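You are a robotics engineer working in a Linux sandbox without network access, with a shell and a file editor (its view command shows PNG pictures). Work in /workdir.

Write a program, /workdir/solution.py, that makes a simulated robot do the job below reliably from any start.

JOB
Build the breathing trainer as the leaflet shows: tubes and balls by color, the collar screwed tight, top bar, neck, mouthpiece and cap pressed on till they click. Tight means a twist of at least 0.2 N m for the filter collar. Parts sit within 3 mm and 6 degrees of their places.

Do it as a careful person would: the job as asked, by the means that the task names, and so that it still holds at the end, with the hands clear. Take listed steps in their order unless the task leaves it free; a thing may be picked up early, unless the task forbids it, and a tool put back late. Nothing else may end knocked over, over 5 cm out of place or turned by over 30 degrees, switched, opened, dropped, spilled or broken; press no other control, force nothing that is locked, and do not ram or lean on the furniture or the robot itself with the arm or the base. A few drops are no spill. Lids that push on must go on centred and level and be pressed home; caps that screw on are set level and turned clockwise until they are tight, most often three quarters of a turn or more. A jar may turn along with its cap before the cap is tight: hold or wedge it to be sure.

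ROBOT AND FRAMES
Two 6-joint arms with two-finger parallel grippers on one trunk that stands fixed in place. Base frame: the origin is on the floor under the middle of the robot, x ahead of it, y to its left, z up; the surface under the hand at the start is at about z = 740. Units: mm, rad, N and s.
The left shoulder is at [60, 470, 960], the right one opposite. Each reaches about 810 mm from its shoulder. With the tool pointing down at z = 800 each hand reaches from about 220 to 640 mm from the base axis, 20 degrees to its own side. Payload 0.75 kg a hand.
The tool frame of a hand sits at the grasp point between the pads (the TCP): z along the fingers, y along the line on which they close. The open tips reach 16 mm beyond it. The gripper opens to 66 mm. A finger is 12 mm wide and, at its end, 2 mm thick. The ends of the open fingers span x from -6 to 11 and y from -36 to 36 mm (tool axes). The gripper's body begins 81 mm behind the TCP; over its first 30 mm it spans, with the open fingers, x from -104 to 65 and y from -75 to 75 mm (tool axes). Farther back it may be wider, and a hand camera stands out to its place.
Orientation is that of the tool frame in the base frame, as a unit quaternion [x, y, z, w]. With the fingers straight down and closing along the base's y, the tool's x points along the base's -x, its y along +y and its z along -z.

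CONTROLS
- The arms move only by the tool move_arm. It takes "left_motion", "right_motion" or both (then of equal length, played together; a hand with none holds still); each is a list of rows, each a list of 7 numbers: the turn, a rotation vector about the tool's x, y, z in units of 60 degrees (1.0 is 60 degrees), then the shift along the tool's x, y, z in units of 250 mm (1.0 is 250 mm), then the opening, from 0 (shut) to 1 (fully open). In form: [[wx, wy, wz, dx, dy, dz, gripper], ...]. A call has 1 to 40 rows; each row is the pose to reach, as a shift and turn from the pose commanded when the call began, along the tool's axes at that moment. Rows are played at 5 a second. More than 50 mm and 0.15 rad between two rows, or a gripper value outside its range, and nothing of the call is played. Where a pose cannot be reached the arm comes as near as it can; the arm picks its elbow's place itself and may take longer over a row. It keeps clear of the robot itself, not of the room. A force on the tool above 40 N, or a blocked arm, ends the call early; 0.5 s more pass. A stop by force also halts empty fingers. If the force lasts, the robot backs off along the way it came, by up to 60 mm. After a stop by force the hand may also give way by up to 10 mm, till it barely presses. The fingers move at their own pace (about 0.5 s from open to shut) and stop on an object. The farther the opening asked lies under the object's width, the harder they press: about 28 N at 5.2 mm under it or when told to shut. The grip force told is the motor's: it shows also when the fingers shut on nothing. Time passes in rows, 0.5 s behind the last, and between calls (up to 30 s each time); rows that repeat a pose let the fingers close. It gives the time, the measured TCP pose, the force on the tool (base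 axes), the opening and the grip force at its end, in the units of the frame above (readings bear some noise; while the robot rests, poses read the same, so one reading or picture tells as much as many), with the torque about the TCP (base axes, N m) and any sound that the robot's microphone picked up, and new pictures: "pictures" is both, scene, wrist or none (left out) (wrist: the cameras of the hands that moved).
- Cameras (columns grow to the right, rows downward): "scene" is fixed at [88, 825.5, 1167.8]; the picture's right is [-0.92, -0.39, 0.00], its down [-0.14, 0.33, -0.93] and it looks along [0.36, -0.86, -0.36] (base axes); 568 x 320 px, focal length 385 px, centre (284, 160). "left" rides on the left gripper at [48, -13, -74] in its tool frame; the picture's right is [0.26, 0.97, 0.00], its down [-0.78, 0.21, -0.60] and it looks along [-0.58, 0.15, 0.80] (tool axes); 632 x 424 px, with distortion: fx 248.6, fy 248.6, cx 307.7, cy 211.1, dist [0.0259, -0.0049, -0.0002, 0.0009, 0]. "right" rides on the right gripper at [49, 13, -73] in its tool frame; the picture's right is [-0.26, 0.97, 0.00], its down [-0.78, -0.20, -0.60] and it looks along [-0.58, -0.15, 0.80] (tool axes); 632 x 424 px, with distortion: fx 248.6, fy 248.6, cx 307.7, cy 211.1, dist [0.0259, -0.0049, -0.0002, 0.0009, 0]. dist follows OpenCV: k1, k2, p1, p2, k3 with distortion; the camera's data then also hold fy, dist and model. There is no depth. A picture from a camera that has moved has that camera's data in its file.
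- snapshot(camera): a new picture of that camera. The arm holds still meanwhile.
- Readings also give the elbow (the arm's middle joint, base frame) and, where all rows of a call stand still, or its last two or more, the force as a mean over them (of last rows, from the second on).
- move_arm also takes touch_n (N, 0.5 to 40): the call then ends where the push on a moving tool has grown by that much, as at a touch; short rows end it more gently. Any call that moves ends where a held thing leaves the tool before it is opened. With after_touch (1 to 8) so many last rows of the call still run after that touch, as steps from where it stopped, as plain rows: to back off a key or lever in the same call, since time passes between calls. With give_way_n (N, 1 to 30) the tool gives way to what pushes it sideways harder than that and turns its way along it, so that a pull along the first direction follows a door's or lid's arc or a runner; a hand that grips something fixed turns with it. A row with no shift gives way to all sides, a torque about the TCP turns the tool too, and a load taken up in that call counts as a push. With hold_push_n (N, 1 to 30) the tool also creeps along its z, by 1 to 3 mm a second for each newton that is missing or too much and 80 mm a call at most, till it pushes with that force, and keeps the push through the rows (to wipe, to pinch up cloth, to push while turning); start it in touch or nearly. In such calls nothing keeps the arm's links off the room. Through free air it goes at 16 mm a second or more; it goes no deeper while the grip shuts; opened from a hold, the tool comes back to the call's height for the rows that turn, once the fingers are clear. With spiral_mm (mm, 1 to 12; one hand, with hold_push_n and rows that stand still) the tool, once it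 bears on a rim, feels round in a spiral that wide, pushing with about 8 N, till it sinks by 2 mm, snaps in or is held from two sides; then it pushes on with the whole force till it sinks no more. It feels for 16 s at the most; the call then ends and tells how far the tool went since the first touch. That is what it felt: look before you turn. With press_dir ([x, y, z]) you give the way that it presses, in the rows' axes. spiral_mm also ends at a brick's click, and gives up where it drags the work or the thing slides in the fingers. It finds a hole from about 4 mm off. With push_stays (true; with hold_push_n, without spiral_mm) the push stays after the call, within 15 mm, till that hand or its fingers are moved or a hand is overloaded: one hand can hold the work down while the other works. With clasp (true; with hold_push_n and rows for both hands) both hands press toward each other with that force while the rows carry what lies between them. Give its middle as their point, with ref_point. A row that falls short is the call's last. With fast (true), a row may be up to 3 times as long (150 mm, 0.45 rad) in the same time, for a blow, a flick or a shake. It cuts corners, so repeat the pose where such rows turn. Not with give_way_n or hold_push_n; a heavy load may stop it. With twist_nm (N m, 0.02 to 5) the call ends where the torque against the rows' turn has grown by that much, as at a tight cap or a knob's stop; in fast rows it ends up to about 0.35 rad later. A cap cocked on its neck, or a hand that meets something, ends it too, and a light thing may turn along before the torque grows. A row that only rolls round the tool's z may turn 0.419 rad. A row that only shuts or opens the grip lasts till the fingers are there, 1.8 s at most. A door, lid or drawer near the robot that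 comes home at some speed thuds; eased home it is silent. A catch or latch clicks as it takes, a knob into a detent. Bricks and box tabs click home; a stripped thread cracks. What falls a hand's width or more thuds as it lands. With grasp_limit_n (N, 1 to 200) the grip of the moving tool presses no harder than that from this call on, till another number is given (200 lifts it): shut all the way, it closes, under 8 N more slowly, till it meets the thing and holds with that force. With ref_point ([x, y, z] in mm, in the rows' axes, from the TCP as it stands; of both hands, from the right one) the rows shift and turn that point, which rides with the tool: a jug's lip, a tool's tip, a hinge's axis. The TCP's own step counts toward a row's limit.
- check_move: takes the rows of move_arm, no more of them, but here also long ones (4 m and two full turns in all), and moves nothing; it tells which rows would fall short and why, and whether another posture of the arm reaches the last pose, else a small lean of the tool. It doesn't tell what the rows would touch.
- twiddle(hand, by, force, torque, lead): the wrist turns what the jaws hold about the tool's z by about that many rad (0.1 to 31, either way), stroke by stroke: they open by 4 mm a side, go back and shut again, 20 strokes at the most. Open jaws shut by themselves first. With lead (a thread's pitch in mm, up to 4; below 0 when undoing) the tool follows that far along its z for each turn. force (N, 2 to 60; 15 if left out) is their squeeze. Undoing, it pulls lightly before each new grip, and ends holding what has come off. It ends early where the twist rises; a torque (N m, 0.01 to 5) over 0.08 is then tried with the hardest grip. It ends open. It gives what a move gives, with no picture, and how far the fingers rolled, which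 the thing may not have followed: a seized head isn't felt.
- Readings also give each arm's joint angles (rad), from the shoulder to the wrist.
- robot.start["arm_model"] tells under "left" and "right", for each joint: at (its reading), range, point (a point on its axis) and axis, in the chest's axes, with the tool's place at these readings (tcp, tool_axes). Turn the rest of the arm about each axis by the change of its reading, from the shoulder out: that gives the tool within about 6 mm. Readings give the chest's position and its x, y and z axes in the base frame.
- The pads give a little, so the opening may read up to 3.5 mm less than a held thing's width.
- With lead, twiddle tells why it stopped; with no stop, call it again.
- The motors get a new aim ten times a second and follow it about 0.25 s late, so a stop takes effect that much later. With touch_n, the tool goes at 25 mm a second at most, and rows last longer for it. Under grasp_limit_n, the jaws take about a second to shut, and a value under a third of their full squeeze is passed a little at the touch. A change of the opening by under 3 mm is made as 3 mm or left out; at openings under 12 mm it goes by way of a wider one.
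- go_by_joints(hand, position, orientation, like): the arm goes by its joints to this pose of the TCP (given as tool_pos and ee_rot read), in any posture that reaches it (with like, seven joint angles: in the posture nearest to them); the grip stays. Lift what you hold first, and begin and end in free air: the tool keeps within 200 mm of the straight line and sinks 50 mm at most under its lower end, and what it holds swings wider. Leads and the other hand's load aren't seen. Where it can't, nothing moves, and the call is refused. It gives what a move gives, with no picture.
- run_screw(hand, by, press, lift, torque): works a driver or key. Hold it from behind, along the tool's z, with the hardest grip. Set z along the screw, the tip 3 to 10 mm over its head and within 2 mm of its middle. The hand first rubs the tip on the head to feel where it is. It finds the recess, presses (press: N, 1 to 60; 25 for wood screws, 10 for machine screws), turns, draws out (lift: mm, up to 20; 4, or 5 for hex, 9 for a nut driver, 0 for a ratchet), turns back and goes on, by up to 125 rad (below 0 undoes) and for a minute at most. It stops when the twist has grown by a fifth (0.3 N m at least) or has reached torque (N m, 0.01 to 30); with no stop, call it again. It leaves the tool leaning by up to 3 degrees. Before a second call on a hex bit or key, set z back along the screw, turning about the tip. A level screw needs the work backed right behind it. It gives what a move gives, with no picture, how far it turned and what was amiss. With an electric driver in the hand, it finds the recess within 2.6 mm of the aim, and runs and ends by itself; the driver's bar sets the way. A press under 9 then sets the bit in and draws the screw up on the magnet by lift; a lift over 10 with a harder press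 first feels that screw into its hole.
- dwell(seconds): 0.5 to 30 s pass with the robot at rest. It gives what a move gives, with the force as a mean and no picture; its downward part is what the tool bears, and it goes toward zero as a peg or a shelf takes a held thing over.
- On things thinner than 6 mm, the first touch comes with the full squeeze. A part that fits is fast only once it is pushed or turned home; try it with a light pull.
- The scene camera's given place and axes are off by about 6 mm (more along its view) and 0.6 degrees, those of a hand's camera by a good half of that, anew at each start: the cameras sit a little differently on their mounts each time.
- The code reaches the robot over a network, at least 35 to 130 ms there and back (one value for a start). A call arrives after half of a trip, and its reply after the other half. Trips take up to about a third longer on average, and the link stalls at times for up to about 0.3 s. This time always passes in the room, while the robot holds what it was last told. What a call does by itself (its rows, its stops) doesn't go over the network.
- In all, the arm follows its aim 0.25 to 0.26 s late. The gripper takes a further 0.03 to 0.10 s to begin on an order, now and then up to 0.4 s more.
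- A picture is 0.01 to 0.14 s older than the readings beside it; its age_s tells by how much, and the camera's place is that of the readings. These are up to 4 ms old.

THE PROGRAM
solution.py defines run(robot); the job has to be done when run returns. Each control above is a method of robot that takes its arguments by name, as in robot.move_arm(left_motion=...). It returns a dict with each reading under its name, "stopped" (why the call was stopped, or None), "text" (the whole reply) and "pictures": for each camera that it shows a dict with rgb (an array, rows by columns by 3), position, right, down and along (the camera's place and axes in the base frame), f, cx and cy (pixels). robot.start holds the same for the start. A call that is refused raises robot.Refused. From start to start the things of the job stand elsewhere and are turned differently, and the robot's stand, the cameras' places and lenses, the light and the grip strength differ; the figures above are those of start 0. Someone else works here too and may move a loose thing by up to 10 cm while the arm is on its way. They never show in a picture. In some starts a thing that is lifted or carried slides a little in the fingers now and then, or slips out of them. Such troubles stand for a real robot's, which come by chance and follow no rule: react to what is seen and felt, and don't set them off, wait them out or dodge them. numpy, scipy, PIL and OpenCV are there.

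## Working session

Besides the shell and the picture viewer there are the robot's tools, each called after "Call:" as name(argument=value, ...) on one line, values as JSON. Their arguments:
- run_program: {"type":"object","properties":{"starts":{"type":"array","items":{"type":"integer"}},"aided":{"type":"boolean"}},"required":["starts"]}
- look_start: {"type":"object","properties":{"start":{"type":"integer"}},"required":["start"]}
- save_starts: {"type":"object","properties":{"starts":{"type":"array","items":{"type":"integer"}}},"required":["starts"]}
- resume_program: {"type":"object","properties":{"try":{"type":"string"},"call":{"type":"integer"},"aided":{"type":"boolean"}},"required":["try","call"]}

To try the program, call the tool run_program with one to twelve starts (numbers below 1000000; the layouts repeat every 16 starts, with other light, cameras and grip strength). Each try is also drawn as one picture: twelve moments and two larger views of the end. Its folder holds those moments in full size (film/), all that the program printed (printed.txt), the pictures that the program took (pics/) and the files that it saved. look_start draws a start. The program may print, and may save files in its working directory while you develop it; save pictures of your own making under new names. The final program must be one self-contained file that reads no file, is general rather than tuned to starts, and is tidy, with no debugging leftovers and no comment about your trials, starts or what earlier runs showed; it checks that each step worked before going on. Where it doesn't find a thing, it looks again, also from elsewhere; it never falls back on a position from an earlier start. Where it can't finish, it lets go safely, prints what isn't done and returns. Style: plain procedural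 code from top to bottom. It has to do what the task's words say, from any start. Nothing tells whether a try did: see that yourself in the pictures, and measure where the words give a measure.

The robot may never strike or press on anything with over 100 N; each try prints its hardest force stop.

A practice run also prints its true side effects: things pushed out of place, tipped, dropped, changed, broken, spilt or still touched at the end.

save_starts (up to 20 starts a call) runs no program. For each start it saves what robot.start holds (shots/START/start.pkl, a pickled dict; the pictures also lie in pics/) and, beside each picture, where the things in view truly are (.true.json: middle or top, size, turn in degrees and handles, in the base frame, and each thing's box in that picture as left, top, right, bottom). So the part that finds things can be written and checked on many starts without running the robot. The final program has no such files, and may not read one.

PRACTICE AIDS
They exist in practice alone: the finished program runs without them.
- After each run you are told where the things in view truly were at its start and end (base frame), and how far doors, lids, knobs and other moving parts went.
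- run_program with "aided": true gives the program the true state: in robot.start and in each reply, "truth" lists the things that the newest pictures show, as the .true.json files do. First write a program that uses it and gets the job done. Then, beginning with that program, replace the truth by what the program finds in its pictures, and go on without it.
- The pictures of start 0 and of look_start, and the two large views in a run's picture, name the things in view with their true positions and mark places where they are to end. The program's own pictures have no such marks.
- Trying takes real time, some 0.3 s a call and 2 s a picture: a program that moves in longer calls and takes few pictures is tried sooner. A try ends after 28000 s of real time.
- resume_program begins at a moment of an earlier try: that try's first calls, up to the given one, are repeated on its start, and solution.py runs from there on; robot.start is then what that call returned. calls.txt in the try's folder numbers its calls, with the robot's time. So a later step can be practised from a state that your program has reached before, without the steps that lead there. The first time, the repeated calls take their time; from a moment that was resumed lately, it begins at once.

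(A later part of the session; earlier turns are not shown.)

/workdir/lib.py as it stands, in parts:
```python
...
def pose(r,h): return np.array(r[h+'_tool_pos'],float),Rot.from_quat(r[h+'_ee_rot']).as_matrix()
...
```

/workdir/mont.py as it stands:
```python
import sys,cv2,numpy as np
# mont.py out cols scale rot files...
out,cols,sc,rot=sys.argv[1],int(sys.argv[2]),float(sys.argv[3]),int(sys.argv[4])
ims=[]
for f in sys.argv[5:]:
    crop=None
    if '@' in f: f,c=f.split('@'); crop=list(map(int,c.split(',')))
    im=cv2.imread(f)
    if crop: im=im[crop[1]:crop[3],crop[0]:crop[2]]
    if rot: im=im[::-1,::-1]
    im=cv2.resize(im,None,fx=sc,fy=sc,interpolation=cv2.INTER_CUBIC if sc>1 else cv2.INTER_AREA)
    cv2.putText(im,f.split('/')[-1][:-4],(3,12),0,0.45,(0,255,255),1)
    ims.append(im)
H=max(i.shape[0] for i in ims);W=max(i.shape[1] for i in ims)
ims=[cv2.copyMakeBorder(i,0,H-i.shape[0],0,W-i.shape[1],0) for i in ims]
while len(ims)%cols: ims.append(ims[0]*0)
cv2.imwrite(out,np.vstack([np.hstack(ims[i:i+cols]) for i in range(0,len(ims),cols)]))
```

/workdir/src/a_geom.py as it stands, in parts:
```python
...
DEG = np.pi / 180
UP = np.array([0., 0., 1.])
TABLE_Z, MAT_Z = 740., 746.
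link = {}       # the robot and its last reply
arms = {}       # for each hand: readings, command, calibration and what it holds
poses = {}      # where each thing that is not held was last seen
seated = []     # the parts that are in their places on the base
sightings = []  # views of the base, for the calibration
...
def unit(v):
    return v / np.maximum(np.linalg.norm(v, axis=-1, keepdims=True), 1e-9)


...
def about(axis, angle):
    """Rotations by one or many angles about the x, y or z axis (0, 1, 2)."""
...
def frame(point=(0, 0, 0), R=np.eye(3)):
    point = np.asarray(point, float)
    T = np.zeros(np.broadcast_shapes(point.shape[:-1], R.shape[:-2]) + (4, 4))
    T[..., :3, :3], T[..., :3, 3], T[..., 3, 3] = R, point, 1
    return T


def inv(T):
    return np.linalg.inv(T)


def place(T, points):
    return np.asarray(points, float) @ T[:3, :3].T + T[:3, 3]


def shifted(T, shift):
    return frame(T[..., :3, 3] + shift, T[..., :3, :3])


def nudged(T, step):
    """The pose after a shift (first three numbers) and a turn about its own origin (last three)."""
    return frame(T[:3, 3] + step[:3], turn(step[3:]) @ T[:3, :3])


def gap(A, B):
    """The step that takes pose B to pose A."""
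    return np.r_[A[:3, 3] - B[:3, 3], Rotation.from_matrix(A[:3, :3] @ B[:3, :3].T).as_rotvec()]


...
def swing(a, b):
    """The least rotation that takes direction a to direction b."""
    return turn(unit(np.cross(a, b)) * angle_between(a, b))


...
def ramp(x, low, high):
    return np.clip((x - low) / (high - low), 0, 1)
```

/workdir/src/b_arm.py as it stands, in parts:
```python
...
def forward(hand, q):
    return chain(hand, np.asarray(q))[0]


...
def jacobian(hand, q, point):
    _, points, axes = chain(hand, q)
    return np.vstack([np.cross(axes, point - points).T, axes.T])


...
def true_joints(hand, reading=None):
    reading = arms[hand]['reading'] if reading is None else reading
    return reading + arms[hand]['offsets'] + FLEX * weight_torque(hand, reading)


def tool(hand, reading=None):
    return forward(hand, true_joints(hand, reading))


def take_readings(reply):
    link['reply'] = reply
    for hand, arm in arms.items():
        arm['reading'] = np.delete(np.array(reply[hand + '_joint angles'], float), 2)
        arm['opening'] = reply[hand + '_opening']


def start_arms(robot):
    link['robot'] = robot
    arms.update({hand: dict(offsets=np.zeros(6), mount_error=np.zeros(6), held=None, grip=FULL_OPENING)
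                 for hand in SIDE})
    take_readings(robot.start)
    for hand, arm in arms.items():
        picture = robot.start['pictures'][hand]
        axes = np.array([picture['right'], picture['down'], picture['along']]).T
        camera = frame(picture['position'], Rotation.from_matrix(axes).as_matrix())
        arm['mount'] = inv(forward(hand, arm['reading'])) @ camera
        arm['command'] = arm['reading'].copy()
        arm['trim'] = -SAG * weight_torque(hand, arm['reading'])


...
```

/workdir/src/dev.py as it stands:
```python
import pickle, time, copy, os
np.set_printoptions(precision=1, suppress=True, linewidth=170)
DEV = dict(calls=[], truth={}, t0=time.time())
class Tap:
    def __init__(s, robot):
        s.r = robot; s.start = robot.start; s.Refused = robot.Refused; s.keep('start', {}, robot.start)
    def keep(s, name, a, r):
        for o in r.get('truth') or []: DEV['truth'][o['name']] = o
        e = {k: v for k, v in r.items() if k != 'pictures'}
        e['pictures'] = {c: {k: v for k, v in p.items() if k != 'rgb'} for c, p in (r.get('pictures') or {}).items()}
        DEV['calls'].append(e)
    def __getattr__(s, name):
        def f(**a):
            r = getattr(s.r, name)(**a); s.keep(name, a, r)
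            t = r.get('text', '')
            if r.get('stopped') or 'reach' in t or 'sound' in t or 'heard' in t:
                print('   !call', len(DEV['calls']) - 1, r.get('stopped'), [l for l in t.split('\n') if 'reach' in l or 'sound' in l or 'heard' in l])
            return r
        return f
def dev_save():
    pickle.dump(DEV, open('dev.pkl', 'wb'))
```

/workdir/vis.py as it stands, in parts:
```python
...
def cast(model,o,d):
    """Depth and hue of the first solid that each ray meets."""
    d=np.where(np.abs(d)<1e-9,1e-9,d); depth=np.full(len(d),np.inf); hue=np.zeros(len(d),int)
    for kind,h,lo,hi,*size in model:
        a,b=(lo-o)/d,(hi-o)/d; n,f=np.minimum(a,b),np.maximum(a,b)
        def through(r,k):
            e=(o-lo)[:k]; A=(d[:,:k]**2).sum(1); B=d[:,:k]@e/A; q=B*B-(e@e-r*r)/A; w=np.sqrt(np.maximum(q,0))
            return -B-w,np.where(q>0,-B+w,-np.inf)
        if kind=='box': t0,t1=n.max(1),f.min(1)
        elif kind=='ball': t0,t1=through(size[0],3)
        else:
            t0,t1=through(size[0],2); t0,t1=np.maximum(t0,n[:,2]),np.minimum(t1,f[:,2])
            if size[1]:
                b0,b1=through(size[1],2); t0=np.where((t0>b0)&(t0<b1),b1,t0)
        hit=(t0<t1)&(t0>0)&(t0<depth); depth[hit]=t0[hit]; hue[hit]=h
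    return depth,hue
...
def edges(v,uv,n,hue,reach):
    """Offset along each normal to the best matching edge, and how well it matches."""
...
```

View /workdir/v/a.png

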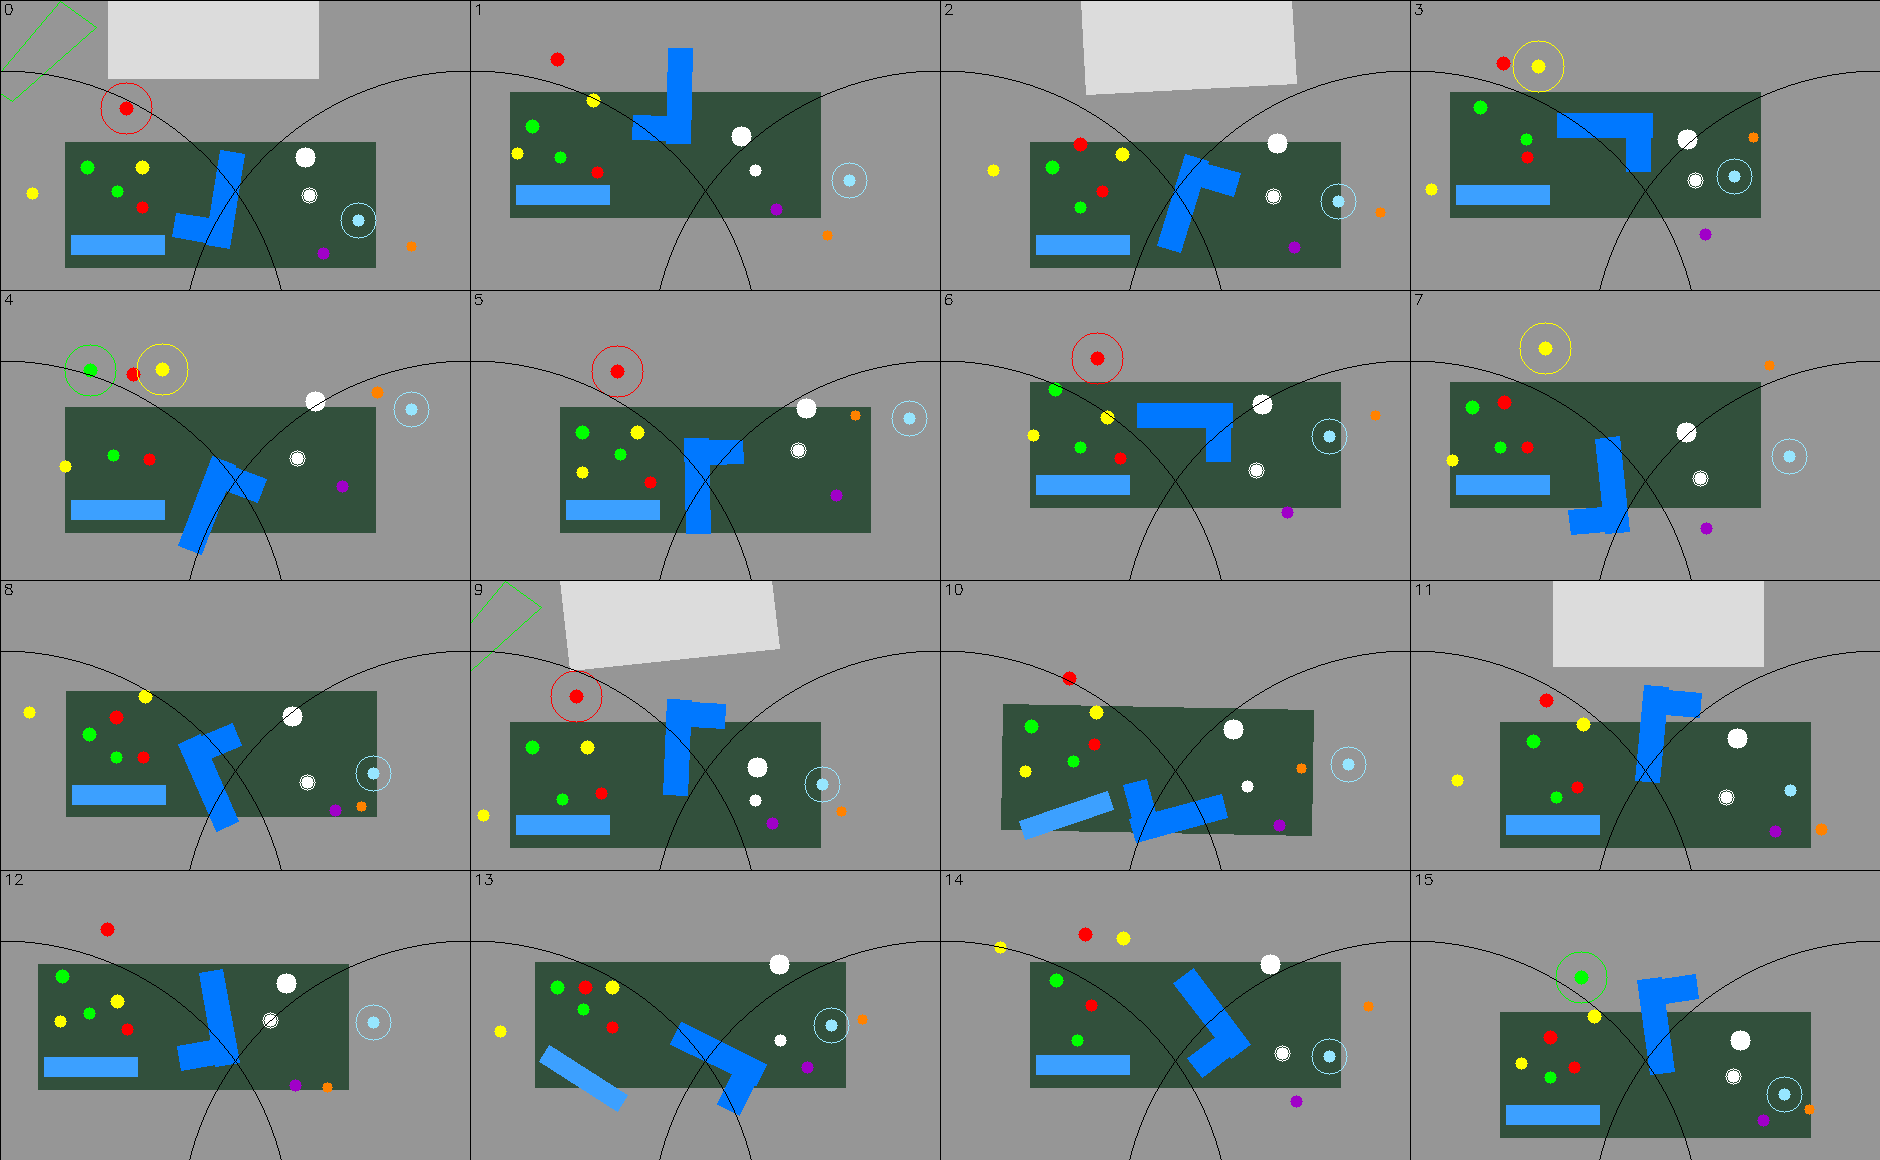

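```bash
cd /workdir && sed -i "s/e\['pictures'\] = {c: {k: v for k, v in p.items() if k != 'rgb'}/e['pictures'] = {c: {k: (cv2.imencode('.png', v)[1] if k == 'rgb' else v) for k, v in p.items()}/" src/dev.py && python - <<'EOF'
import pickle,glob,cv2
for d in glob.glob('runs/009_*'):
    D=pickle.load(open(d+'/dev.pkl','rb')); fs={c:sorted(glob.glob(d+f'/pics/*_{c}.png')) for c in('left','right','scene')}
    for e in D['calls']:
        for c,p in e['pictures'].items(): p['rgb']=cv2.imencode('.png',cv2.imread(fs[c].pop(0))[:,:,::-1])[1]
    pickle.dump(D,open(d+'/dev.pkl','wb'))
EOF
python mont.py v/a.png 5 0.58 1 runs/009_start{17,36}/pics/00{1,2,4,5,7}_left.png runs/009_start{55,73}/pics/0{10,11,13,14,16}_right.png runs/009_start{55,90,107,125,143}/pics/004_left.png && echo ok
```

```text
ok
```

View /workdir/v/a.png

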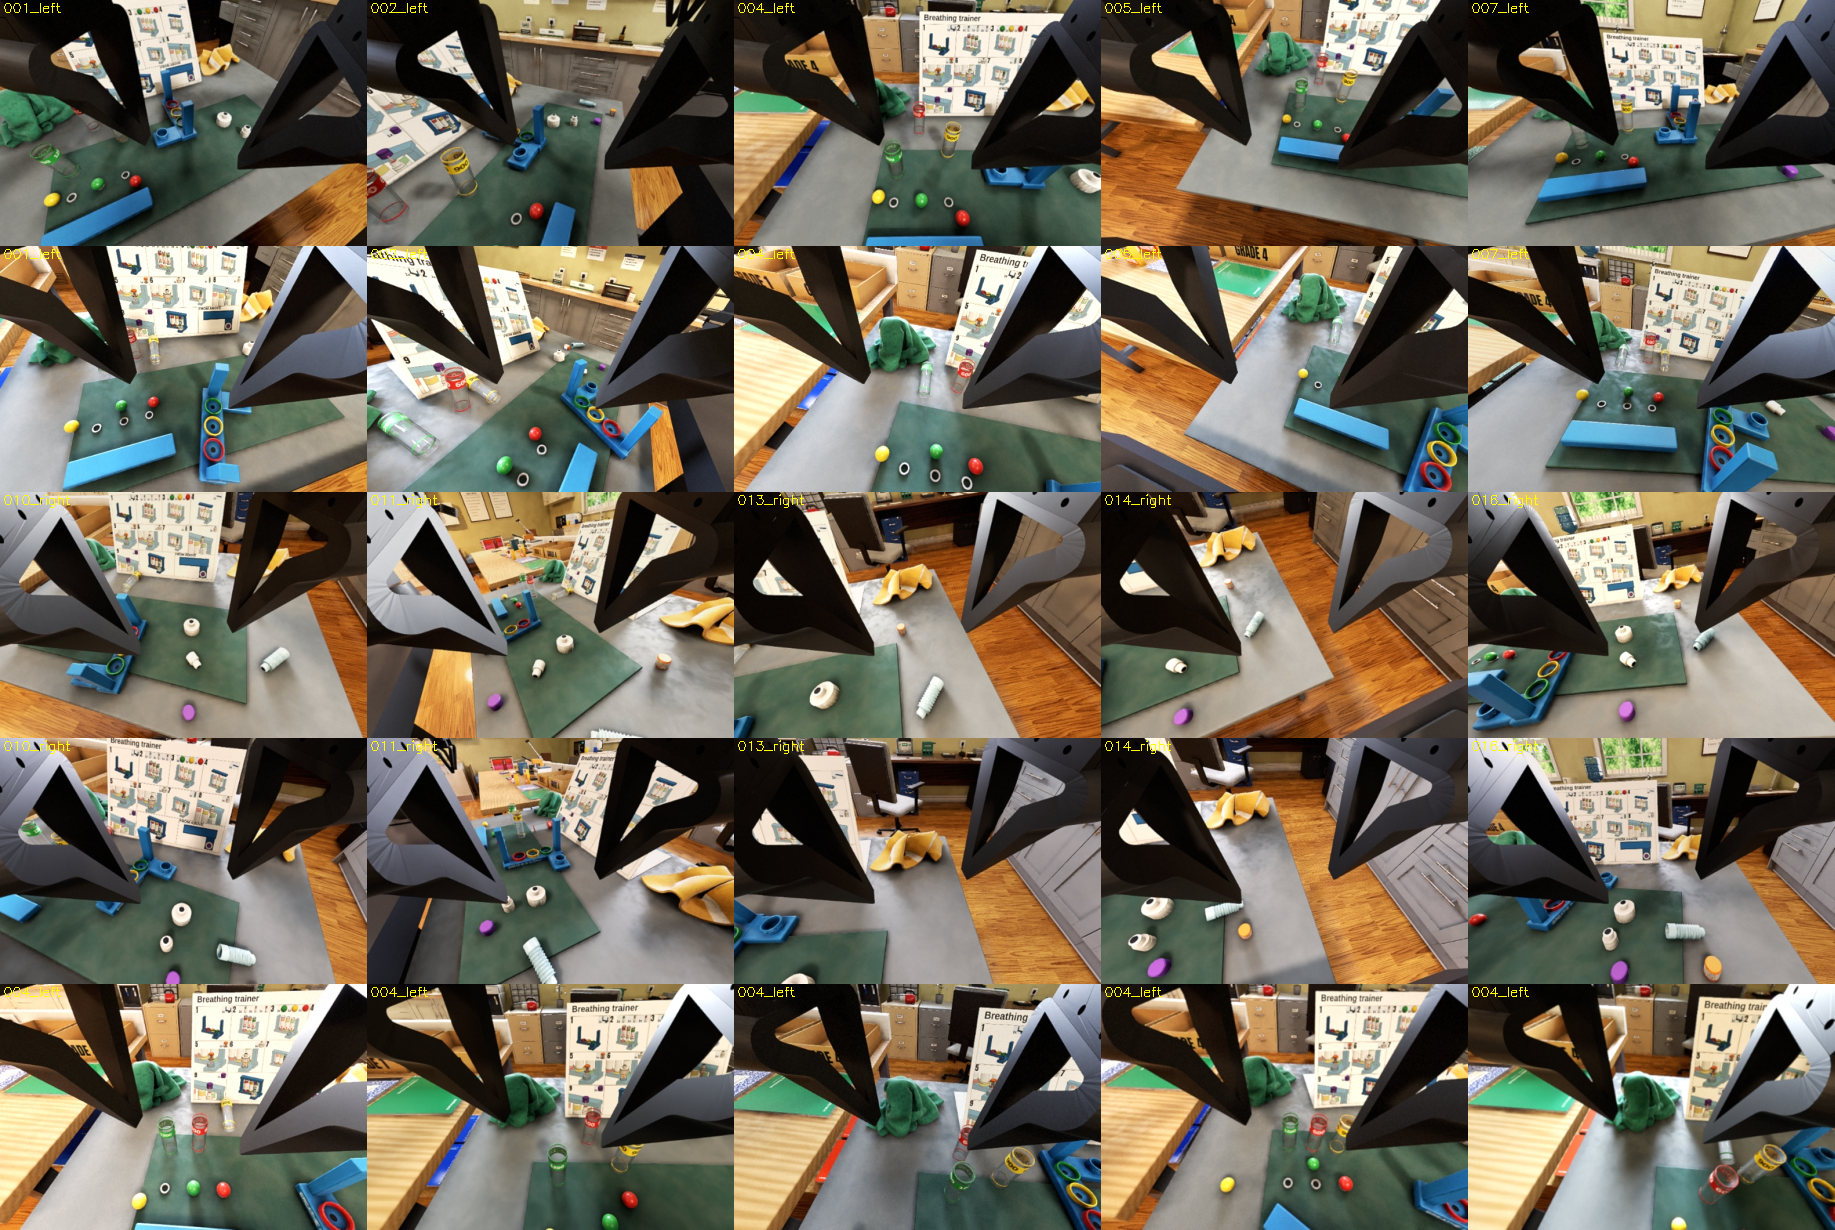

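```bash
cd /workdir && cat > src/c_models.py <<'EOF'
# ---------------------------------------------------------------- the things

def box(hue, low, high, rounding=2.):
    return dict(kind='box', hue=hue, low=np.array(low, float), high=np.array(high, float), rounding=rounding)


def cylinder(hue, bottom, top, radius, bore=0., at=(0, 0)):
    return dict(kind='cylinder', hue=hue, low=np.array([at[0] - radius, at[1] - radius, bottom], float),
                high=np.array([at[0] + radius, at[1] + radius, top], float), radius=radius, bore=bore)


def sphere(hue, radius):
    return dict(kind='sphere', hue=hue, low=np.array([-radius, -radius, 0.]),
                high=np.array([radius, radius, 2. * radius]), radius=radius, bore=0)


def spigot(hue, bottom, top):
    return [cylinder(hue, bottom, top - 1.5, 8), cylinder(hue, top - 1.5, top, 6.8),
            cylinder('dark', top, top + .1, 5.4)]


COLOURS = ['red', 'yellow', 'green']
RING_X = {'red': -44., 'yellow': 0., 'green': 44.}
SOCKET = (66., -68.)
MODELS = {
    'base': [box('blue', (-95, -24, 0), (95, 24, 16.4)), box('blue', (42.5, -92, 0), (90.2, -15, 15.4)),
             box('blue', (74.3, -13, 10), (92.5, 13, 121.5)), box('blue', (-92.5, -13, 10), (-74.3, 13, 121.5)),
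             cylinder('blue', 10, 31, 15, 12, SOCKET)],
    'top bar': [box('blue', (-93, -19, 0), (93, 19, 23))],
    'filter': [cylinder('orange', 0, 4, 11.5), cylinder('cream', 4, 22, 11.2), cylinder('orange', 22, 26, 11.5)],
    'collar': [cylinder('cream', 0, 26, 21)] + spigot('cream', 26, 38),
    'neck': [cylinder('cyan', 0, 14, 12), cylinder('cyan', 14, 60, 11.3)] + spigot('cyan', 60, 72),
    'mouthpiece': [cylinder('cream', 0, 23, 11.5)] + spigot('cream', 23, 35),
    'cap': [cylinder('purple', 0, 19, 11.5)],
    'leaflet': [box('cream', (0, -210, 0), (4, 210, 300), 0)],
}
for colour, ring_x in RING_X.items():
    MODELS['base'] += [cylinder(colour, 16.4, 25.9, 19.6, 16.6, (ring_x, 0)),
                       cylinder('dark', 16.4, 16.6, 4.6, 0, (ring_x, 0))]
    MODELS[colour + ' tube'] = [cylinder(colour, 76, 94, 15.6, 15), cylinder(colour, 102, 104, 15.5, 14),
                                cylinder(colour, 10, 12.5, 15.6, 15), cylinder('clear', 0, 104, 15.5)]
    MODELS[colour + ' ball'] = [sphere(colour, 12)]


def bounds(model):
    return np.min([solid['low'] for solid in model], 0), np.max([solid['high'] for solid in model], 0)


def middle(solid):
    return (solid['low'] + solid['high']) / 2


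def is_round(name):
    return name not in ('base', 'top bar', 'leaflet')


def centre(name, T):
    return place(T, np.mean(bounds(MODELS[name]), 0))


EOF
cat > src/d_vision.py <<'EOF'
# ---------------------------------------------------------------- pictures

HUES = ['clear', 'blue', 'red', 'yellow', 'green', 'dark', 'cream', 'purple', 'orange', 'cyan', 'mat']
FINGER = np.array([(-1.8, 0, 16), (8, 0, 16), (-1.8, 2.5, 16), (8, 2.5, 16), (-20, 7, -58), (-20, 26, -58),
                   (22, 3, -38), (36, 7, -50), (36, 26, -55), (12, 12, -15), (-8, 12, -15)])


def project(view, points):
    """Pixels of points given in the camera's axes."""
    x, y = np.moveaxis(np.clip(points[..., :2] / np.maximum(points[..., 2:], 1), -4, 4), -1, 0)
    k1, k2, p1, p2, _ = view['dist']
    r = np.minimum(x * x + y * y, 3)
    scale = 1 + k1 * r + k2 * r * r
    return np.stack([(x * scale + 2 * p1 * x * y + p2 * (r + 2 * x * x)) * view['f'] + view['cx'],
                     (y * scale + 2 * p2 * x * y + p1 * (r + 2 * y * y)) * view['fy'] + view['cy']], -1)


def rays(view, pixels):
    points = np.ones(pixels.shape[:-1] + (3,))
    points[..., :2] = (pixels - [view['cx'], view['cy']]) / view['f']
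    for _ in range(2):
        points[..., :2] -= (project(view, points) - pixels) / view['f']
    return points


def pixels_of(view, points):
    return project(view, place(inv(view['T']), points))


def on_plane(view, pixels, height):
    """Where the rays of these pixels meet a level plane."""
    directions = rays(view, np.asarray(pixels, float)) @ view['T'][:3, :3].T
    origin = view['T'][:3, 3]
    return origin + directions * (height - origin[2]) / np.minimum(directions[..., 2:], -1e-3)


def sample(image, pixels):
    pixels = pixels.astype(np.float32)
    return cv2.remap(image, pixels[..., 0], pixels[..., 1], cv2.INTER_LINEAR, borderMode=cv2.BORDER_CONSTANT)


def hue_maps(image):
    """For each hue, how well each pixel matches it."""
    r, g, b = np.moveaxis(image, 2, 0)
    level = (r + g + b) / 3 + 10
    maps = {'clear': 0 * r,
            'blue': ramp((b - (r + g) / 2) / level, .25, .55),
            'red': ramp((r - 1.4 * g) / level, .1, .8) * ramp((r - b) / level, .2, .6),
            'yellow': ramp((np.minimum(r, 1.2 * g) - b) / level, .3, .8) * ramp(g / (r + 5), .5, .65),
            'green': ramp((g - np.maximum(r, b)) / level, .2, .5),
            'cream': ramp(level, 60, 230),
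            'cyan': ramp(level, 60, 230),
            'mat': ramp((g - r) / level, .08, .2),
            'purple': ramp((np.minimum(1.2 * r, b) - g) / level, .15, .4),
            'orange': ramp((r - b) / level, .4, .9)}
    maps['dark'] = ramp(-level, -90, -40) * (1 - maps['blue'])
    return np.stack([maps[hue] for hue in HUES])


def mount(hand):
    return nudged(arms[hand]['mount'], arms[hand]['mount_error'])


def locate_camera(view):
    view['T'] = tool(view['hand'], view['reading']) @ mount(view['hand'])
    return view


def last_view(hand):
    """The hand camera's picture in the last reply, with its hue maps and a mask of what the fingers leave free."""
    view = dict(link['reply']['pictures'][hand], hand=hand, reading=arms[hand]['reading'])
    view['image'] = cv2.GaussianBlur(view['rgb'].astype(np.float32), (0, 0), .6)
    view['maps'] = hue_maps(view['image'])
    free = np.ones(view['rgb'].shape[:2], np.float32)
    for side in (1, -1):
        corners = place(inv(mount(hand)), (FINGER + [0, arms[hand]['opening'] / 2, 0]) * [1, side, 1])
        cv2.fillConvexPoly(free, cv2.convexHull(project(view, corners).astype(np.int32)), 0)
    view['free'] = cv2.erode(free, np.ones((9, 9)))
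    return locate_camera(view)


def cast(model, origin, directions):
    """Depth and hue of the first solid that each ray meets."""
    directions = np.where(np.abs(directions) < 1e-9, 1e-9, directions)
    depth, hue = np.full(len(directions), np.inf), np.zeros(len(directions), int)

    def through(offset, radius):
        d = directions[:, :len(offset)]
        square = (d * d).sum(1)
        along = d @ offset / square
        half = along ** 2 - (offset @ offset - radius ** 2) / square
        root = np.sqrt(np.maximum(half, 0))
        return -along - root, np.where(half > 0, root - along, -np.inf)

    for solid in model:
        if solid['hue'] == 'clear':
            continue
        offset = origin - middle(solid)
        if solid['kind'] == 'sphere':
            enter, leave = through(offset, solid['radius'])
        else:
            enter, leave = (-np.inf, np.inf) if solid['kind'] == 'box' else through(offset[:2], solid['radius'])
            for k in ((0, 1, 2) if solid['kind'] == 'box' else (2,)):
                a, b = (solid['low'][k] - origin[k]) / directions[:, k], (solid['high'][k] - origin[k]) / directions[:, k]
                enter, leave = np.maximum(enter, np.minimum(a, b)), np.minimum(leave, np.maximum(a, b))
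            if solid.get('bore'):
                a, b = through(offset[:2], solid['bore'])
                enter = np.where((enter > a) & (enter < b), b, enter)
        hit = (enter < leave) & (enter > 0) & (enter < depth)
        depth[hit], hue[hit] = enter[hit], HUES.index(solid['hue'])
    return depth, hue


def cast_scene(view, scene, pixels):
    """Depth and hue at these pixels for a list of models with their poses."""
    directions = rays(view, pixels.reshape(-1, 2))
    depth, hue = np.full(len(directions), np.inf), np.zeros(len(directions), int)
    for model, T in scene:
        camera = inv(T) @ view['T']
        low, high = bounds(model)
        turned, towards = directions @ camera[:3, :3].T, (low + high) / 2 - camera[:3, 3]
        near = np.flatnonzero(np.linalg.norm(np.cross(unit(turned), towards), axis=1) < np.linalg.norm(high - low) / 2)
        if len(near):
            d, h = cast(model, camera[:3, 3], turned[near])
            hue[near] = np.where(d < depth[near], h, hue[near])
            depth[near] = np.minimum(d, depth[near])
    return depth.reshape(pixels.shape[:-1]), hue.reshape(pixels.shape[:-1])


def outline(model, origin, step):
    """Points on the edges and limbs of the solids as seen from origin, their tangents, and shifts for rounded edges."""
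    pieces, axes = [], np.eye(3)
    for solid in (s for s in model if s['hue'] != 'clear'):
        mid, half = middle(solid), (solid['high'] - solid['low']) / 2
        if solid['kind'] == 'box':
            for k in range(3):
                run = np.arange(2 + step / 2 - half[k], half[k] - 2, step)[:, None] * axes[k]
                for a, b in ((1, 1), (1, -1), (-1, 1), (-1, -1)):
                    out = a * axes[k - 1] + b * axes[k - 2]
                    normal = unit(np.cross(axes[k], mid + out * half - origin))
                    pieces.append((mid + out * half + run, axes[k], solid['rounding'] * (normal * np.sign(normal @ out) - out)))
            continue
        towards = origin - mid
        for radius in filter(None, (solid['radius'], solid['bore'])):
            angles = np.linspace(0, 2 * np.pi, max(10, int(6.3 * radius / step)), endpoint=False)
            ring, tangents = np.moveaxis(about(2, angles), 2, 0)[:2]
            if solid['kind'] == 'sphere':
                R, k = swing(UP, towards), min(radius / np.linalg.norm(towards), 1)
                pieces.append((mid + radius * (np.sqrt(1 - k * k) * ring + k * UP) @ R.T, tangents @ R.T, 0))
                continue
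            pieces += [(mid + radius * ring + end * half[2] * UP, tangents, 0) for end in ((1, -1) if half[2] > .3 else (1,))]
        k = solid['radius'] / np.hypot(*towards[:2])
        if solid['kind'] == 'cylinder' and k < 1:
            run = np.arange(step / 2 - half[2], half[2], step)[:, None] * UP
            for angle in np.arctan2(towards[1], towards[0]) + np.array([-1, 1]) * np.arccos(k):
                pieces.append((mid + solid['radius'] * about(2, angle)[:, 0] + run, UP, 0))
    return [np.vstack([piece[k] + 0 * piece[0] for piece in pieces]) for k in range(3)]


def contour(view, model, T, others):
    """The model's visible borders between hues: points in its own axes, normals in the picture, hues on both sides."""
    seen = inv(view['T']) @ T
    origin = inv(seen)[:3, 3]
    points, tangents, shifts = outline(model, origin, max(1.2, 3.5 * np.linalg.norm(origin) / view['f']))
    depths, pixels = place(seen, points)[:, 2], project(view, place(seen, points))
    keep = (depths > 15) & (sample(view['free'], pixels[None])[0] > .99)
    points, tangents, shifts, depths, pixels = (a[keep] for a in (points, tangents, shifts, depths, pixels))
    normals = unit(project(view, place(seen, points + .1 * tangents)) - pixels)[:, ::-1] * [1, -1]
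    depth, hue = cast_scene(view, [(model, T)] + others, np.stack([pixels - .4 * normals, pixels + .4 * normals]))
    keep = (hue[0] != hue[1]) & (depth.min(0) > depths - 3) & (depth.min(0) < depths + 8)
    return (points + shifts)[keep], normals[keep], hue[:, keep]


def find_edges(view, pixels, normals, hue, reach):
    """For each border point, the offset along its normal to the edge that suits it best, and how well it does."""
    offsets = np.arange(-reach - 2, reach + 2.1, .5)
    lines = pixels[:, None] + offsets[:, None] * normals[:, None]
    colours = sample(view['image'], lines)
    slope = np.linalg.norm(colours[:, 5:-3] - colours[:, 3:-5], axis=2) / (colours[:, 4:-4].mean(2) / 2 + 60)
    behind = np.zeros(lines.shape[:2], np.float32)
    for hues, sign in zip(hue, (1, -1)):
        for h in np.unique(hues[hues > 0]):
            behind[hues == h] += sign * sample(view['maps'][h], lines[hues == h])
    suits = np.maximum(behind[:, 1:-7] - behind[:, 7:-1], 0) / np.sqrt((hue > 0).sum(0))[:, None]
    peak = np.zeros(slope.shape, bool)
    peak[:, 1:-1] = (slope[:, 1:-1] >= slope[:, :-2]) & (slope[:, 1:-1] > slope[:, 2:])
    offsets = offsets[4:-4]
    quality = peak * np.minimum(2 * suits, 1) * np.minimum(5 * slope, 1) * (sample(view['free'], lines[:, 4:-4]) > .99)
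    best = np.clip((quality * (1 + suits) * (1 - .5 * (offsets / reach) ** 2)).argmax(1), 1, len(offsets) - 2)
    rows = np.arange(len(best))
    a, b, c = slope[rows, best - 1], slope[rows, best], slope[rows, best + 1]
    return offsets[best] + .25 * np.clip((c - a) / np.maximum(2 * b - a - c, 1e-6), -1, 1), quality[rows, best]


def fit(views, model, T, expected, weight, others=(), reaches=(9, 5, 3, 2.5)):
    """Moves the model from T till its borders lie on the pictures' edges, drawn to the expected pose by weight.

    Gives the pose, the share of the borders that was found, their number of points, and the weight of the pictures."""
    score, count, evidence = 0., 0, np.zeros((6, 6))
    for reach in reaches:
        matches = []
        for view in views:
            points, normals, hue = contour(view, model, T, list(others))
            if len(points) >= 6:
                pixels = pixels_of(view, place(T, points))
                offsets, quality = find_edges(view, pixels, normals, hue, reach)
                matches.append((view, points, normals, (pixels * normals).sum(1) + offsets, quality))
        if not matches:
            return dict(T=T, score=0., count=0, evidence=np.zeros((6, 6)))
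        for narrowing in (2, 3, 4, 5):
            evidence, pull, hits = np.zeros((6, 6)), weight @ gap(expected, T), []
            for view, points, normals, goals, quality in matches:
                world = place(T, points)
                seen = place(inv(view['T']), world)
                slopes = np.c_[normals, -(normals * seen[:, :2]).sum(1) / seen[:, 2]] * view['f'] / seen[:, 2:]
                slopes = slopes @ view['T'][:3, :3].T
                slopes = np.c_[slopes, np.cross(world - T[:3, 3], slopes)]
                errors = goals - (project(view, seen) * normals).sum(1)
                trust = quality / (1 + (errors / max(.6, reach / narrowing)) ** 2) ** 2 * min(1, 150 / len(errors))
                evidence += slopes.T @ (slopes * trust[:, None])
                pull += slopes.T @ (errors * trust)
                hits += list(quality * np.exp(-(errors / 1.2) ** 2))
            T = nudged(T, np.linalg.solve(evidence + weight, pull))
        score, count = np.mean(hits), len(hits)
    return dict(T=T, score=score, count=count, evidence=evidence)


def best_shift(view, model, T, span):
    """Slides the model's image over the picture by up to span pixels; gives how well it covers its hues, and where."""
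    low, high = bounds(model)
    corners = pixels_of(view, place(T, np.where(np.indices((2, 2, 2)).reshape(3, -1).T, high, low)))
    first, last = np.clip([corners.min(0), corners.max(0)], -30, np.array(view['free'].shape[::-1]) + 30)
    step = max(1., np.sqrt(np.prod(last - first)) / 45)
    margin = int(span / step) + 1
    grid = np.stack(np.meshgrid(*[a + step * np.arange(-margin - 3, (b - a) / step + margin + 4)
                                  for a, b in zip(first, last)]), -1)
    hue = cast_scene(view, [(model, T)], grid[margin:-margin, margin:-margin])[1]
    rim = (cv2.dilate(np.uint8(hue > 0), np.ones((7, 7))) > 0) & (cv2.dilate(np.uint8(hue > 0), np.ones((3, 3))) == 0)
    free, cover = sample(view['free'], grid), np.zeros((2 * margin + 1,) * 2, np.float32)
    for h in np.unique(hue[hue > 0]):
        evidence = sample(view['maps'][h], grid) * free
        share = np.sqrt((hue > 0).sum() / (hue == h).sum())
        cover += cv2.matchTemplate(evidence - .35 * free, np.float32(hue == h) * min(share, 3), cv2.TM_CCORR)
        if HUES[h] != 'dark':
            cover -= cv2.matchTemplate(evidence, np.float32(rim) * .5 / share ** 2, cv2.TM_CCORR)
    _, best, _, at = cv2.minMaxLoc(cover)
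    pivot = place(T, (low + high) / 2)
    moved = on_plane(view, pixels_of(view, pivot) + (np.array(at) - margin) * step, pivot[2])
    return best * step ** 2, shifted(T, moved - pivot)


EOF
cat > src/e_calib.py <<'EOF'
# ---------------------------------------------------------------- calibration

def spread(shift, height, tilt, yaw):
    """The weight of an expected pose that is known within these mm and degrees."""
    return np.diag(1 / np.square([shift, shift, height, tilt * DEG, tilt * DEG, yaw * DEG]))


def both_axes(R):
    return np.kron(np.eye(2), R)


def note_base(view, found, moved):
    """Keeps a view of the base and calibrates anew. Views with no move of the base between them share a stay."""
    axes = both_axes(view['T'][:3, :3])
    doubt = 2 * np.linalg.inv(found['evidence'] + spread(100, 100, 60, 60)) + np.linalg.inv(spread(.4, .4, .15, .15))
    stay = dict(T=found['T']) if moved or not sightings else sightings[-1]['stay']
    sightings.append(dict(hand=view['hand'], reading=view['reading'], seen=inv(view['T']) @ found['T'],
                          weight=axes.T @ np.linalg.inv(doubt) @ axes, stay=stay))
    calibrate()
    locate_camera(view)


def calibrate():
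    """Finds the joints' offsets and the cameras' places with which all views of the base agree."""
    stays = list({id(s['stay']): s['stay'] for s in sightings}.values())
    known = 1 / np.square([3 * DEG] * 6 + [2.2] * 3 + [.35 * DEG] * 3)
    for tolerance in (1e4, 300, 40, 12, 12):
        size = 24 + 6 * len(stays)
        normal, pull = np.zeros((size, size)), np.zeros(size)
        normal[:24, :24] = np.diag(np.tile(known, 2))
        pull[:24] = -np.concatenate([known * np.r_[arm['offsets'], arm['mount_error']] for arm in arms.values()])
        for k, stay in enumerate(stays):
            expected, weight = resting('base', stay['T'])
            own = slice(24 + 6 * k, 30 + 6 * k)
            normal[own, own], pull[own] = weight, weight @ gap(expected, stay['T'])
        for s in sightings:
            hand, k = s['hand'], [id(stay) for stay in stays].index(id(s['stay']))
            q = true_joints(hand, s['reading'])
            R, camera = forward(hand, q)[:3, :3], forward(hand, q) @ mount(hand)
            T = camera @ s['seen']
            slopes, first = np.zeros((6, size)), 12 * list(arms).index(hand)
            slopes[:, first:first + 6] = jacobian(hand, q, T[:3, 3])
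            slopes[:, first + 6:first + 12] = both_axes(R)
            slopes[:3, first + 9:first + 12] = np.cross(R.T, T[:3, 3] - camera[:3, 3]).T
            slopes[:, 24 + 6 * k:30 + 6 * k] = -np.eye(6)
            weight = both_axes(camera[:3, :3]) @ s['weight'] @ both_axes(camera[:3, :3]).T
            error = gap(s['stay']['T'], T)
            s['misfit'] = error @ weight @ error
            weight = weight / (1 + s['misfit'] / tolerance)
            normal += slopes.T @ weight @ slopes
            pull += slopes.T @ weight @ error
        step = np.linalg.solve(normal, pull)
        for k, arm in enumerate(arms.values()):
            arm['offsets'] = arm['offsets'] + step[12 * k:12 * k + 6]
            arm['mount_error'] = arm['mount_error'] + step[12 * k + 6:12 * k + 12]
        for k, stay in enumerate(stays):
            stay['T'] = nudged(stay['T'], step[24 + 6 * k:30 + 6 * k])


EOF
cat > src/f_find.py <<'EOF'
# ---------------------------------------------------------------- finding things

MAT_HALF = np.array([125., 310.])


def inside_mat(points):
    """How far the points lie inside the mat's edge."""
    if 'mat' not in link:
        return np.zeros(np.shape(points)[:-1])
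    return (MAT_HALF - np.abs(place(inv(link['mat']), points)[..., :2])).min(-1)


def footprint(name, T):
    """Points on which the thing rests."""
    low, high = bounds(MODELS[name])
    if name == 'base':
        return place(T, [(-88, -20, 0), (-88, 20, 0), (88, 20, 0), (86, -88, 0), (46, -88, 0)])
    if abs(T[2, 2]) < .7:
        return place(T, [(0, 0, 0), (0, 0, high[2])]) - high[0] * UP
    return place(T, np.array([(1, 0, 0), (-1, 0, 0), (0, 1, 0), (0, -1, 0)]) * high) - high[2] * (T[2, 2] < 0) * UP


def resting(name, T):
    """The nearest pose in which the thing rests on the mat or the table, and the weight of that expectation."""
    axis, pivot = T[:3, 2], centre(name, T)
    level = unit(axis * [1, 1, 0]) if is_round(name) and abs(axis[2]) < .7 else UP * np.sign(axis[2])
    T = frame(R=swing(axis, level) @ T[:3, :3])
    T = shifted(T, pivot - centre(name, T))
    feet = footprint(name, T)
    inside = inside_mat(feet)
    floor = TABLE_Z + (MAT_Z - TABLE_Z) * ramp(inside, -4, 4).mean()
    flat = inside.min() > 6 or inside.max() < -6
    if name == 'base':
        weight = spread(80, .6, .25, 40) if flat else spread(80, 2, 1.5, 40)
    elif 'ball' in name:
        weight = spread(40, 2.5, .1, .1)
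    else:
        weight = spread(40, 2, 2, 30) if flat else spread(40, 3, 7, 30)
    return shifted(T, (floor - feet[:, 2].mean()) * UP), weight


def spots(view, hue, height, least, most):
    """Places on a level plane where the picture has patches of a hue with an area within bounds (mm2), largest first."""
    mask = np.uint8(view['maps'][HUES.index(hue)] * view['free'] > .5)
    mask = cv2.morphologyEx(cv2.morphologyEx(mask, cv2.MORPH_CLOSE, np.ones((3, 3))), cv2.MORPH_OPEN, np.ones((2, 2)))
    _, _, stats, middles = cv2.connectedComponentsWithStats(mask)
    points = on_plane(view, middles[1:], height)
    seen = place(inv(view['T']), points)
    areas = stats[1:, 4] * (seen[:, 2] / view['f']) ** 2 * unit(seen)[:, 2]
    return [points[i] for i in np.argsort(-areas) if least < areas[i] < most and on_table(points[i])]


def on_table(point):
    return 170 < point[0] < 780 and abs(point[1]) < 560


def find_base(view):
    """Looks for the base all over one picture."""
    model, trials = MODELS['base'], []
    for point in spots(view, 'blue', MAT_Z + 30, 1500, 60000)[:2]:
        for R in about(2, np.arange(0, 360, 15) * DEG):
            trials.append(best_shift(view, model, frame(point - R @ [20, -12, 30], R), 45))
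    trials = [best_shift(view, model, T, 12)[1] for _, T in sorted(trials, key=lambda t: -t[0])[:3]]
    fits = [fit([view], model, T, T, spread(30, 20, 5, 15), reaches=(12, 8, 5, 3, 2.5)) for T in trials]
    return max(fits, key=lambda f: f['score'] * min(f['count'], 200), default=None)


def refind_base(view, T, span):
    """Looks for the base near a pose."""
    model = MODELS['base']
    trials = [best_shift(view, model, nudged(T, np.r_[np.zeros(5), yaw * DEG]), span) for yaw in (-6, 0, 6)]
    T = max(trials, key=lambda t: t[0])[1]
    return fit([view], model, T, T, spread(30, 20, 5, 15), reaches=(12, 8, 5, 3, 2.5))


EOF
cat > off.py <<'EOF'
import glob,sys
for f in sorted(glob.glob('/workdir/src/[a-z]_*.py')): exec(compile(open(f).read(),f,'exec'))
exec(open('/workdir/src/dev.py').read())
def load(d):
    D=pickle.load(open(d+'/dev.pkl','rb'))
    class R: pass
    R.start=decode(D['calls'][0]); link.clear(); arms.clear(); poses.clear(); seated.clear(); sightings.clear(); start_arms(R)
    return D
def decode(e):
    e=dict(e); e['pictures']={c:dict(p,rgb=cv2.imdecode(p['rgb'],1)) for c,p in e['pictures'].items()}; return e
def views_of(D,idx=None):
    out=[]
    for i,e in enumerate(D['calls']):
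        if idx is not None and i not in idx: continue
        for h in e['pictures']:
            if h!='scene':
                take_readings(decode(e)); out.append(dict(last_view(h),i=i))
    return out
TN={'base':'trainer base','top bar':'top bar','filter':'pleated filter','collar':'filter collar','neck':'ribbed neck','mouthpiece':'mouthpiece','cap':'dust cap','leaflet':'trainer leaflet'}
for c in COLOURS: TN[c+' tube']=c+' banded tube'; TN[c+' ball']=c+' float ball'
def true_base(o):
    R=about(2,o['yaw']*DEG); return frame(np.array(o['centre'])-R@[0,-34,62.5],R)
def draw(v,items,sc=2,others=(),flip=True):
    im=cv2.resize(v['rgb'][:,:,::-1],None,fx=sc,fy=sc,interpolation=cv2.INTER_CUBIC)
    im[cv2.resize(v['free'],None,fx=sc,fy=sc)<.5,2]=110
    for model,T in items:
        P,n,hue=contour(v,model,T,list(others))
        for p in pixels_of(v,place(T,P)): cv2.circle(im,tuple(np.round((p+.5)*sc-.5).astype(int)),1 if sc>1.5 else 0,(255,0,255),-1)
    return np.ascontiguousarray(im[::-1,::-1]) if flip else im
def sheet(ims,cols,f='v/a.png'):
    ims=list(ims)
    while len(ims)%cols: ims.append(ims[0]*0)
    cv2.imwrite('/workdir/'+f,np.vstack([np.hstack(ims[i:i+cols]) for i in range(0,len(ims),cols)]))
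EOF
cat > t1.py <<'EOF'
exec(open('off.py').read())
for d in sorted(glob.glob('runs/009_*')):
    D=load(d); V=views_of(D); Tb=true_base(D['truth']['trainer base']); o=[]; t=time.time()
    for v in V:
        if v['i'] not in(1,2,7,8): continue
        f=find_base(v)
        if f: g=gap(f['T'],Tb); o.append('%d:%.2f/%d(%d,%d)'%(v['i'],f['score'],f['count'],np.linalg.norm(g[:3]),g[5]/DEG))
    print(d[-8:],o,round(time.time()-t,1))
EOF
python t1.py
```

```text
Traceback (most recent call last):
  File "/workdir/t1.py", line 6, in <module>
    f=find_base(v)
  File "/workdir/src/f_find.py", line 62, in find_base
    trials.append(best_shift(view, model, frame(point - R @ [20, -12, 30], R), 45))
                  ~~~~~~~~~~^^^^^^^^^^^^^^^^^^^^^^^^^^^^^^^^^^^^^^^^^^^^^^^^^^^^^^
  File "/workdir/src/d_vision.py", line 243, in best_shift
    cover += cv2.matchTemplate(evidence - .35 * free, np.float32(hue == h) * min(share, 3), cv2.TM_CCORR)
             ~~~~~~~~~~~~~~~~~^^^^^^^^^^^^^^^^^^^^^^^^^^^^^^^^^^^^^^^^^^^^^^^^^^^^^^^^^^^^^^^^^^^^^^^^^^^
cv2.error: OpenCV(4.12.0) /io/opencv/modules/imgproc/src/templmatch.cpp:1168: error: (-215:Assertion failed) (depth == CV_8U || depth == CV_32F) && type == _templ.type() && _img.dims() <= 2 in function 'matchTemplate'
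```

```bash
cd /workdir && sed -i 's/share = np.sqrt((hue > 0).sum() \/ (hue == h).sum())/share = float(np.sqrt((hue > 0).sum() \/ (hue == h).sum()))/' src/d_vision.py && export OMP_NUM_THREADS=1 && python t1.py
```

```text
start107 ['1:0.74/253(4,0)', '2:0.75/224(3,0)', '7:0.67/263(15,1)', '8:0.73/272(6,1)'] 2.9
start125 ['1:0.20/120(299,120)', '2:0.68/217(20,3)', '7:0.61/249(21,-2)', '8:0.63/209(25,-2)'] 3.0
start143 ['1:0.40/88(274,-96)', '2:0.56/213(14,0)', '7:0.68/264(23,-2)', '8:0.69/253(14,-1)'] 3.2
_start17 ['1:0.61/180(17,5)', '2:0.76/124(15,4)', '7:0.67/217(9,0)', '8:0.57/178(19,-1)'] 3.1
_start36 ['1:0.76/229(16,-5)', '2:0.80/294(18,-5)', '7:0.65/138(30,-1)', '8:0.62/123(27,-2)'] 3.4
_start55 ['1:0.13/113(159,-166)', '2:0.70/219(26,1)', '7:0.77/112(4,5)', '8:0.66/122(28,5)'] 3.0
_start73 ['1:0.71/255(22,2)', '2:0.82/304(39,3)', '7:0.73/139(25,-1)', '8:0.68/213(39,-1)'] 3.6
_start90 ['1:0.83/206(27,3)', '2:0.09/82(221,-109)', '7:0.81/249(12,0)', '8:0.58/46(22,0)'] 3.2
```

```bash
cd /workdir && cat >> off.py <<'EOF'
def survey_cal(V):
    for v in V:
        if v['i']==0: continue
        locate_camera(v)
        f=refind_base(v,sightings[-1]['stay']['T'],50) if sightings else find_base(v)
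        if f and f['score']>.52 and f['count']>110: note_base(v,f,False)
    for v in V: locate_camera(v)
EOF
cat > t2.py <<'EOF'
exec(open('off.py').read())
ims=[]
for d in sorted(glob.glob('runs/009_*')):
    D=load(d); V=views_of(D); Tb=true_base(D['truth']['trainer base']); t=time.time()
    survey_cal(V); g=gap(sightings[-1]['stay']['T'],Tb)
    print(d[-8:],g[:3],g[3:]/DEG,''.join(s['hand'][0] for s in sightings),np.array([s['misfit'] for s in sightings]),round(time.time()-t,1))
    for h in arms: print('    ',arms[h]['offsets']/DEG,arms[h]['mount_error'][:3])
    if len(ims)<6:
      for v in (V[4],V[7]):
        items=[(MODELS['base'],sightings[-1]['stay']['T'])]
        for n in MODELS:
            o=D['truth'].get(TN[n])
            if n in('base','leaflet') or not o or (o['tilt']>20 and 'ball' not in n): continue
            T=frame(R=about(2,o['yaw']*DEG)); items.append((MODELS[n],shifted(T,o['centre']-centre(n,T))))
        ims.append(draw(v,items,1.4))
sheet(ims,2)
EOF
export OMP_NUM_THREADS=1; python t2.py
```

```text
start107 [ 2.7 -0.2  0.2] [-0.2  2.1 -0.2] lllrrrr [0.5 2.5 1.1 1.1 3.5 0.4 0.7] 1.6
     [-0.5 -0.4  1.1  0.3 -1.4 -1.3] [ 0.5 -0.9 -0.2]
     [-0.2  0.7  0.4  1.3 -1.4  1.1] [0.5 1.7 1.1]
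start125 [-8.2 -7.4 -0.6] [-1.9 -1.7  0.1] lrrr [1.2 5.4 2.8 3.2] 1.8
     [-0.2  1.5  1.2  1.8 -0.6 -4.3] [0.5 0.1 0.2]
     [ 2.2  0.9  0.8 -2.3 -0.9  0.4] [-2.2  0.2  2. ]
start143 [ 1.8 -1.2  0.1] [-0.3  2.  -0.9] lrrr [1.1 0.4 0.9 0.5] 1.6
     [-1.4 -0.3  0.8  0.3  0.7 -2.1] [ 0.3  0.1 -0.1]
     [-1.4  1.   0.   2.4  1.1 -2.7] [-1.9  0.7  1.2]
_start17 [ 3.9  3.1 -0.3] [-0.1  1.7  0.4] lllrr [0.3 0.4 3.4 0.4 1.3] 1.0
     [-0.5 -0.9  1.8  0.1 -1.1 -5.1] [ 0.4  1.  -0.6]
     [ 0.4  1.2 -0.3 -1.6 -0.5 -0.1] [ 0.4 -0.2  0.3]
_start36 [-10.8  -3.4   0.1] [ 0.  -0.4 -0.7] llllrrr [0.5 1.4 0.2 1.6 4.5 2.3 2.6] 1.4
     [-0.   0.4  0.6  2.9  1.   4. ] [-1.7 -2.9  1.2]
     [ 0.2  0.2  1.3 -1.4  1.7  0.5] [-1.6  0.2  2. ]
_start55 [-3.4 19.5 -0.5] [ 0.4 -1.1  1.1] llrr [1.4 0.3 0.6 0.6] 2.0
     [-0.1 -0.9  2.4 -3.3  0.6  0.4] [-0.7  1.1  1.5]
     [ 0.2  1.2 -0.5  2.9 -1.2  3.8] [ 0.2  0.9 -0.1]
_start73 [ 1.8  3.9 -0.9] [ 0.2  1.7 -0.1] llllrr [0.4 0.4 0.7 0.8 0.9 0.7] 1.8
     [ 1.1  0.8  0.7 -4.8 -0.2 -1.2] [ 0.9 -1.   1. ]
     [ 1.2  0.3  1.2 -4.2 -1.1  1. ] [ 0.5 -0.5  0.1]
_start90 [ 6.8 10.4 -2. ] [0.3 0.8 1.2] llrr [0.3 0.2 1.2 0.7] 1.6
     [ 0.3  0.8  1.6 -4.2 -1.6 -1.8] [ 0.4 -0.3  0.5]
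     [ 0.3  2.  -1.1 -0.7 -0.7 -0.8] [ 0.9  0.4 -0.3]
```

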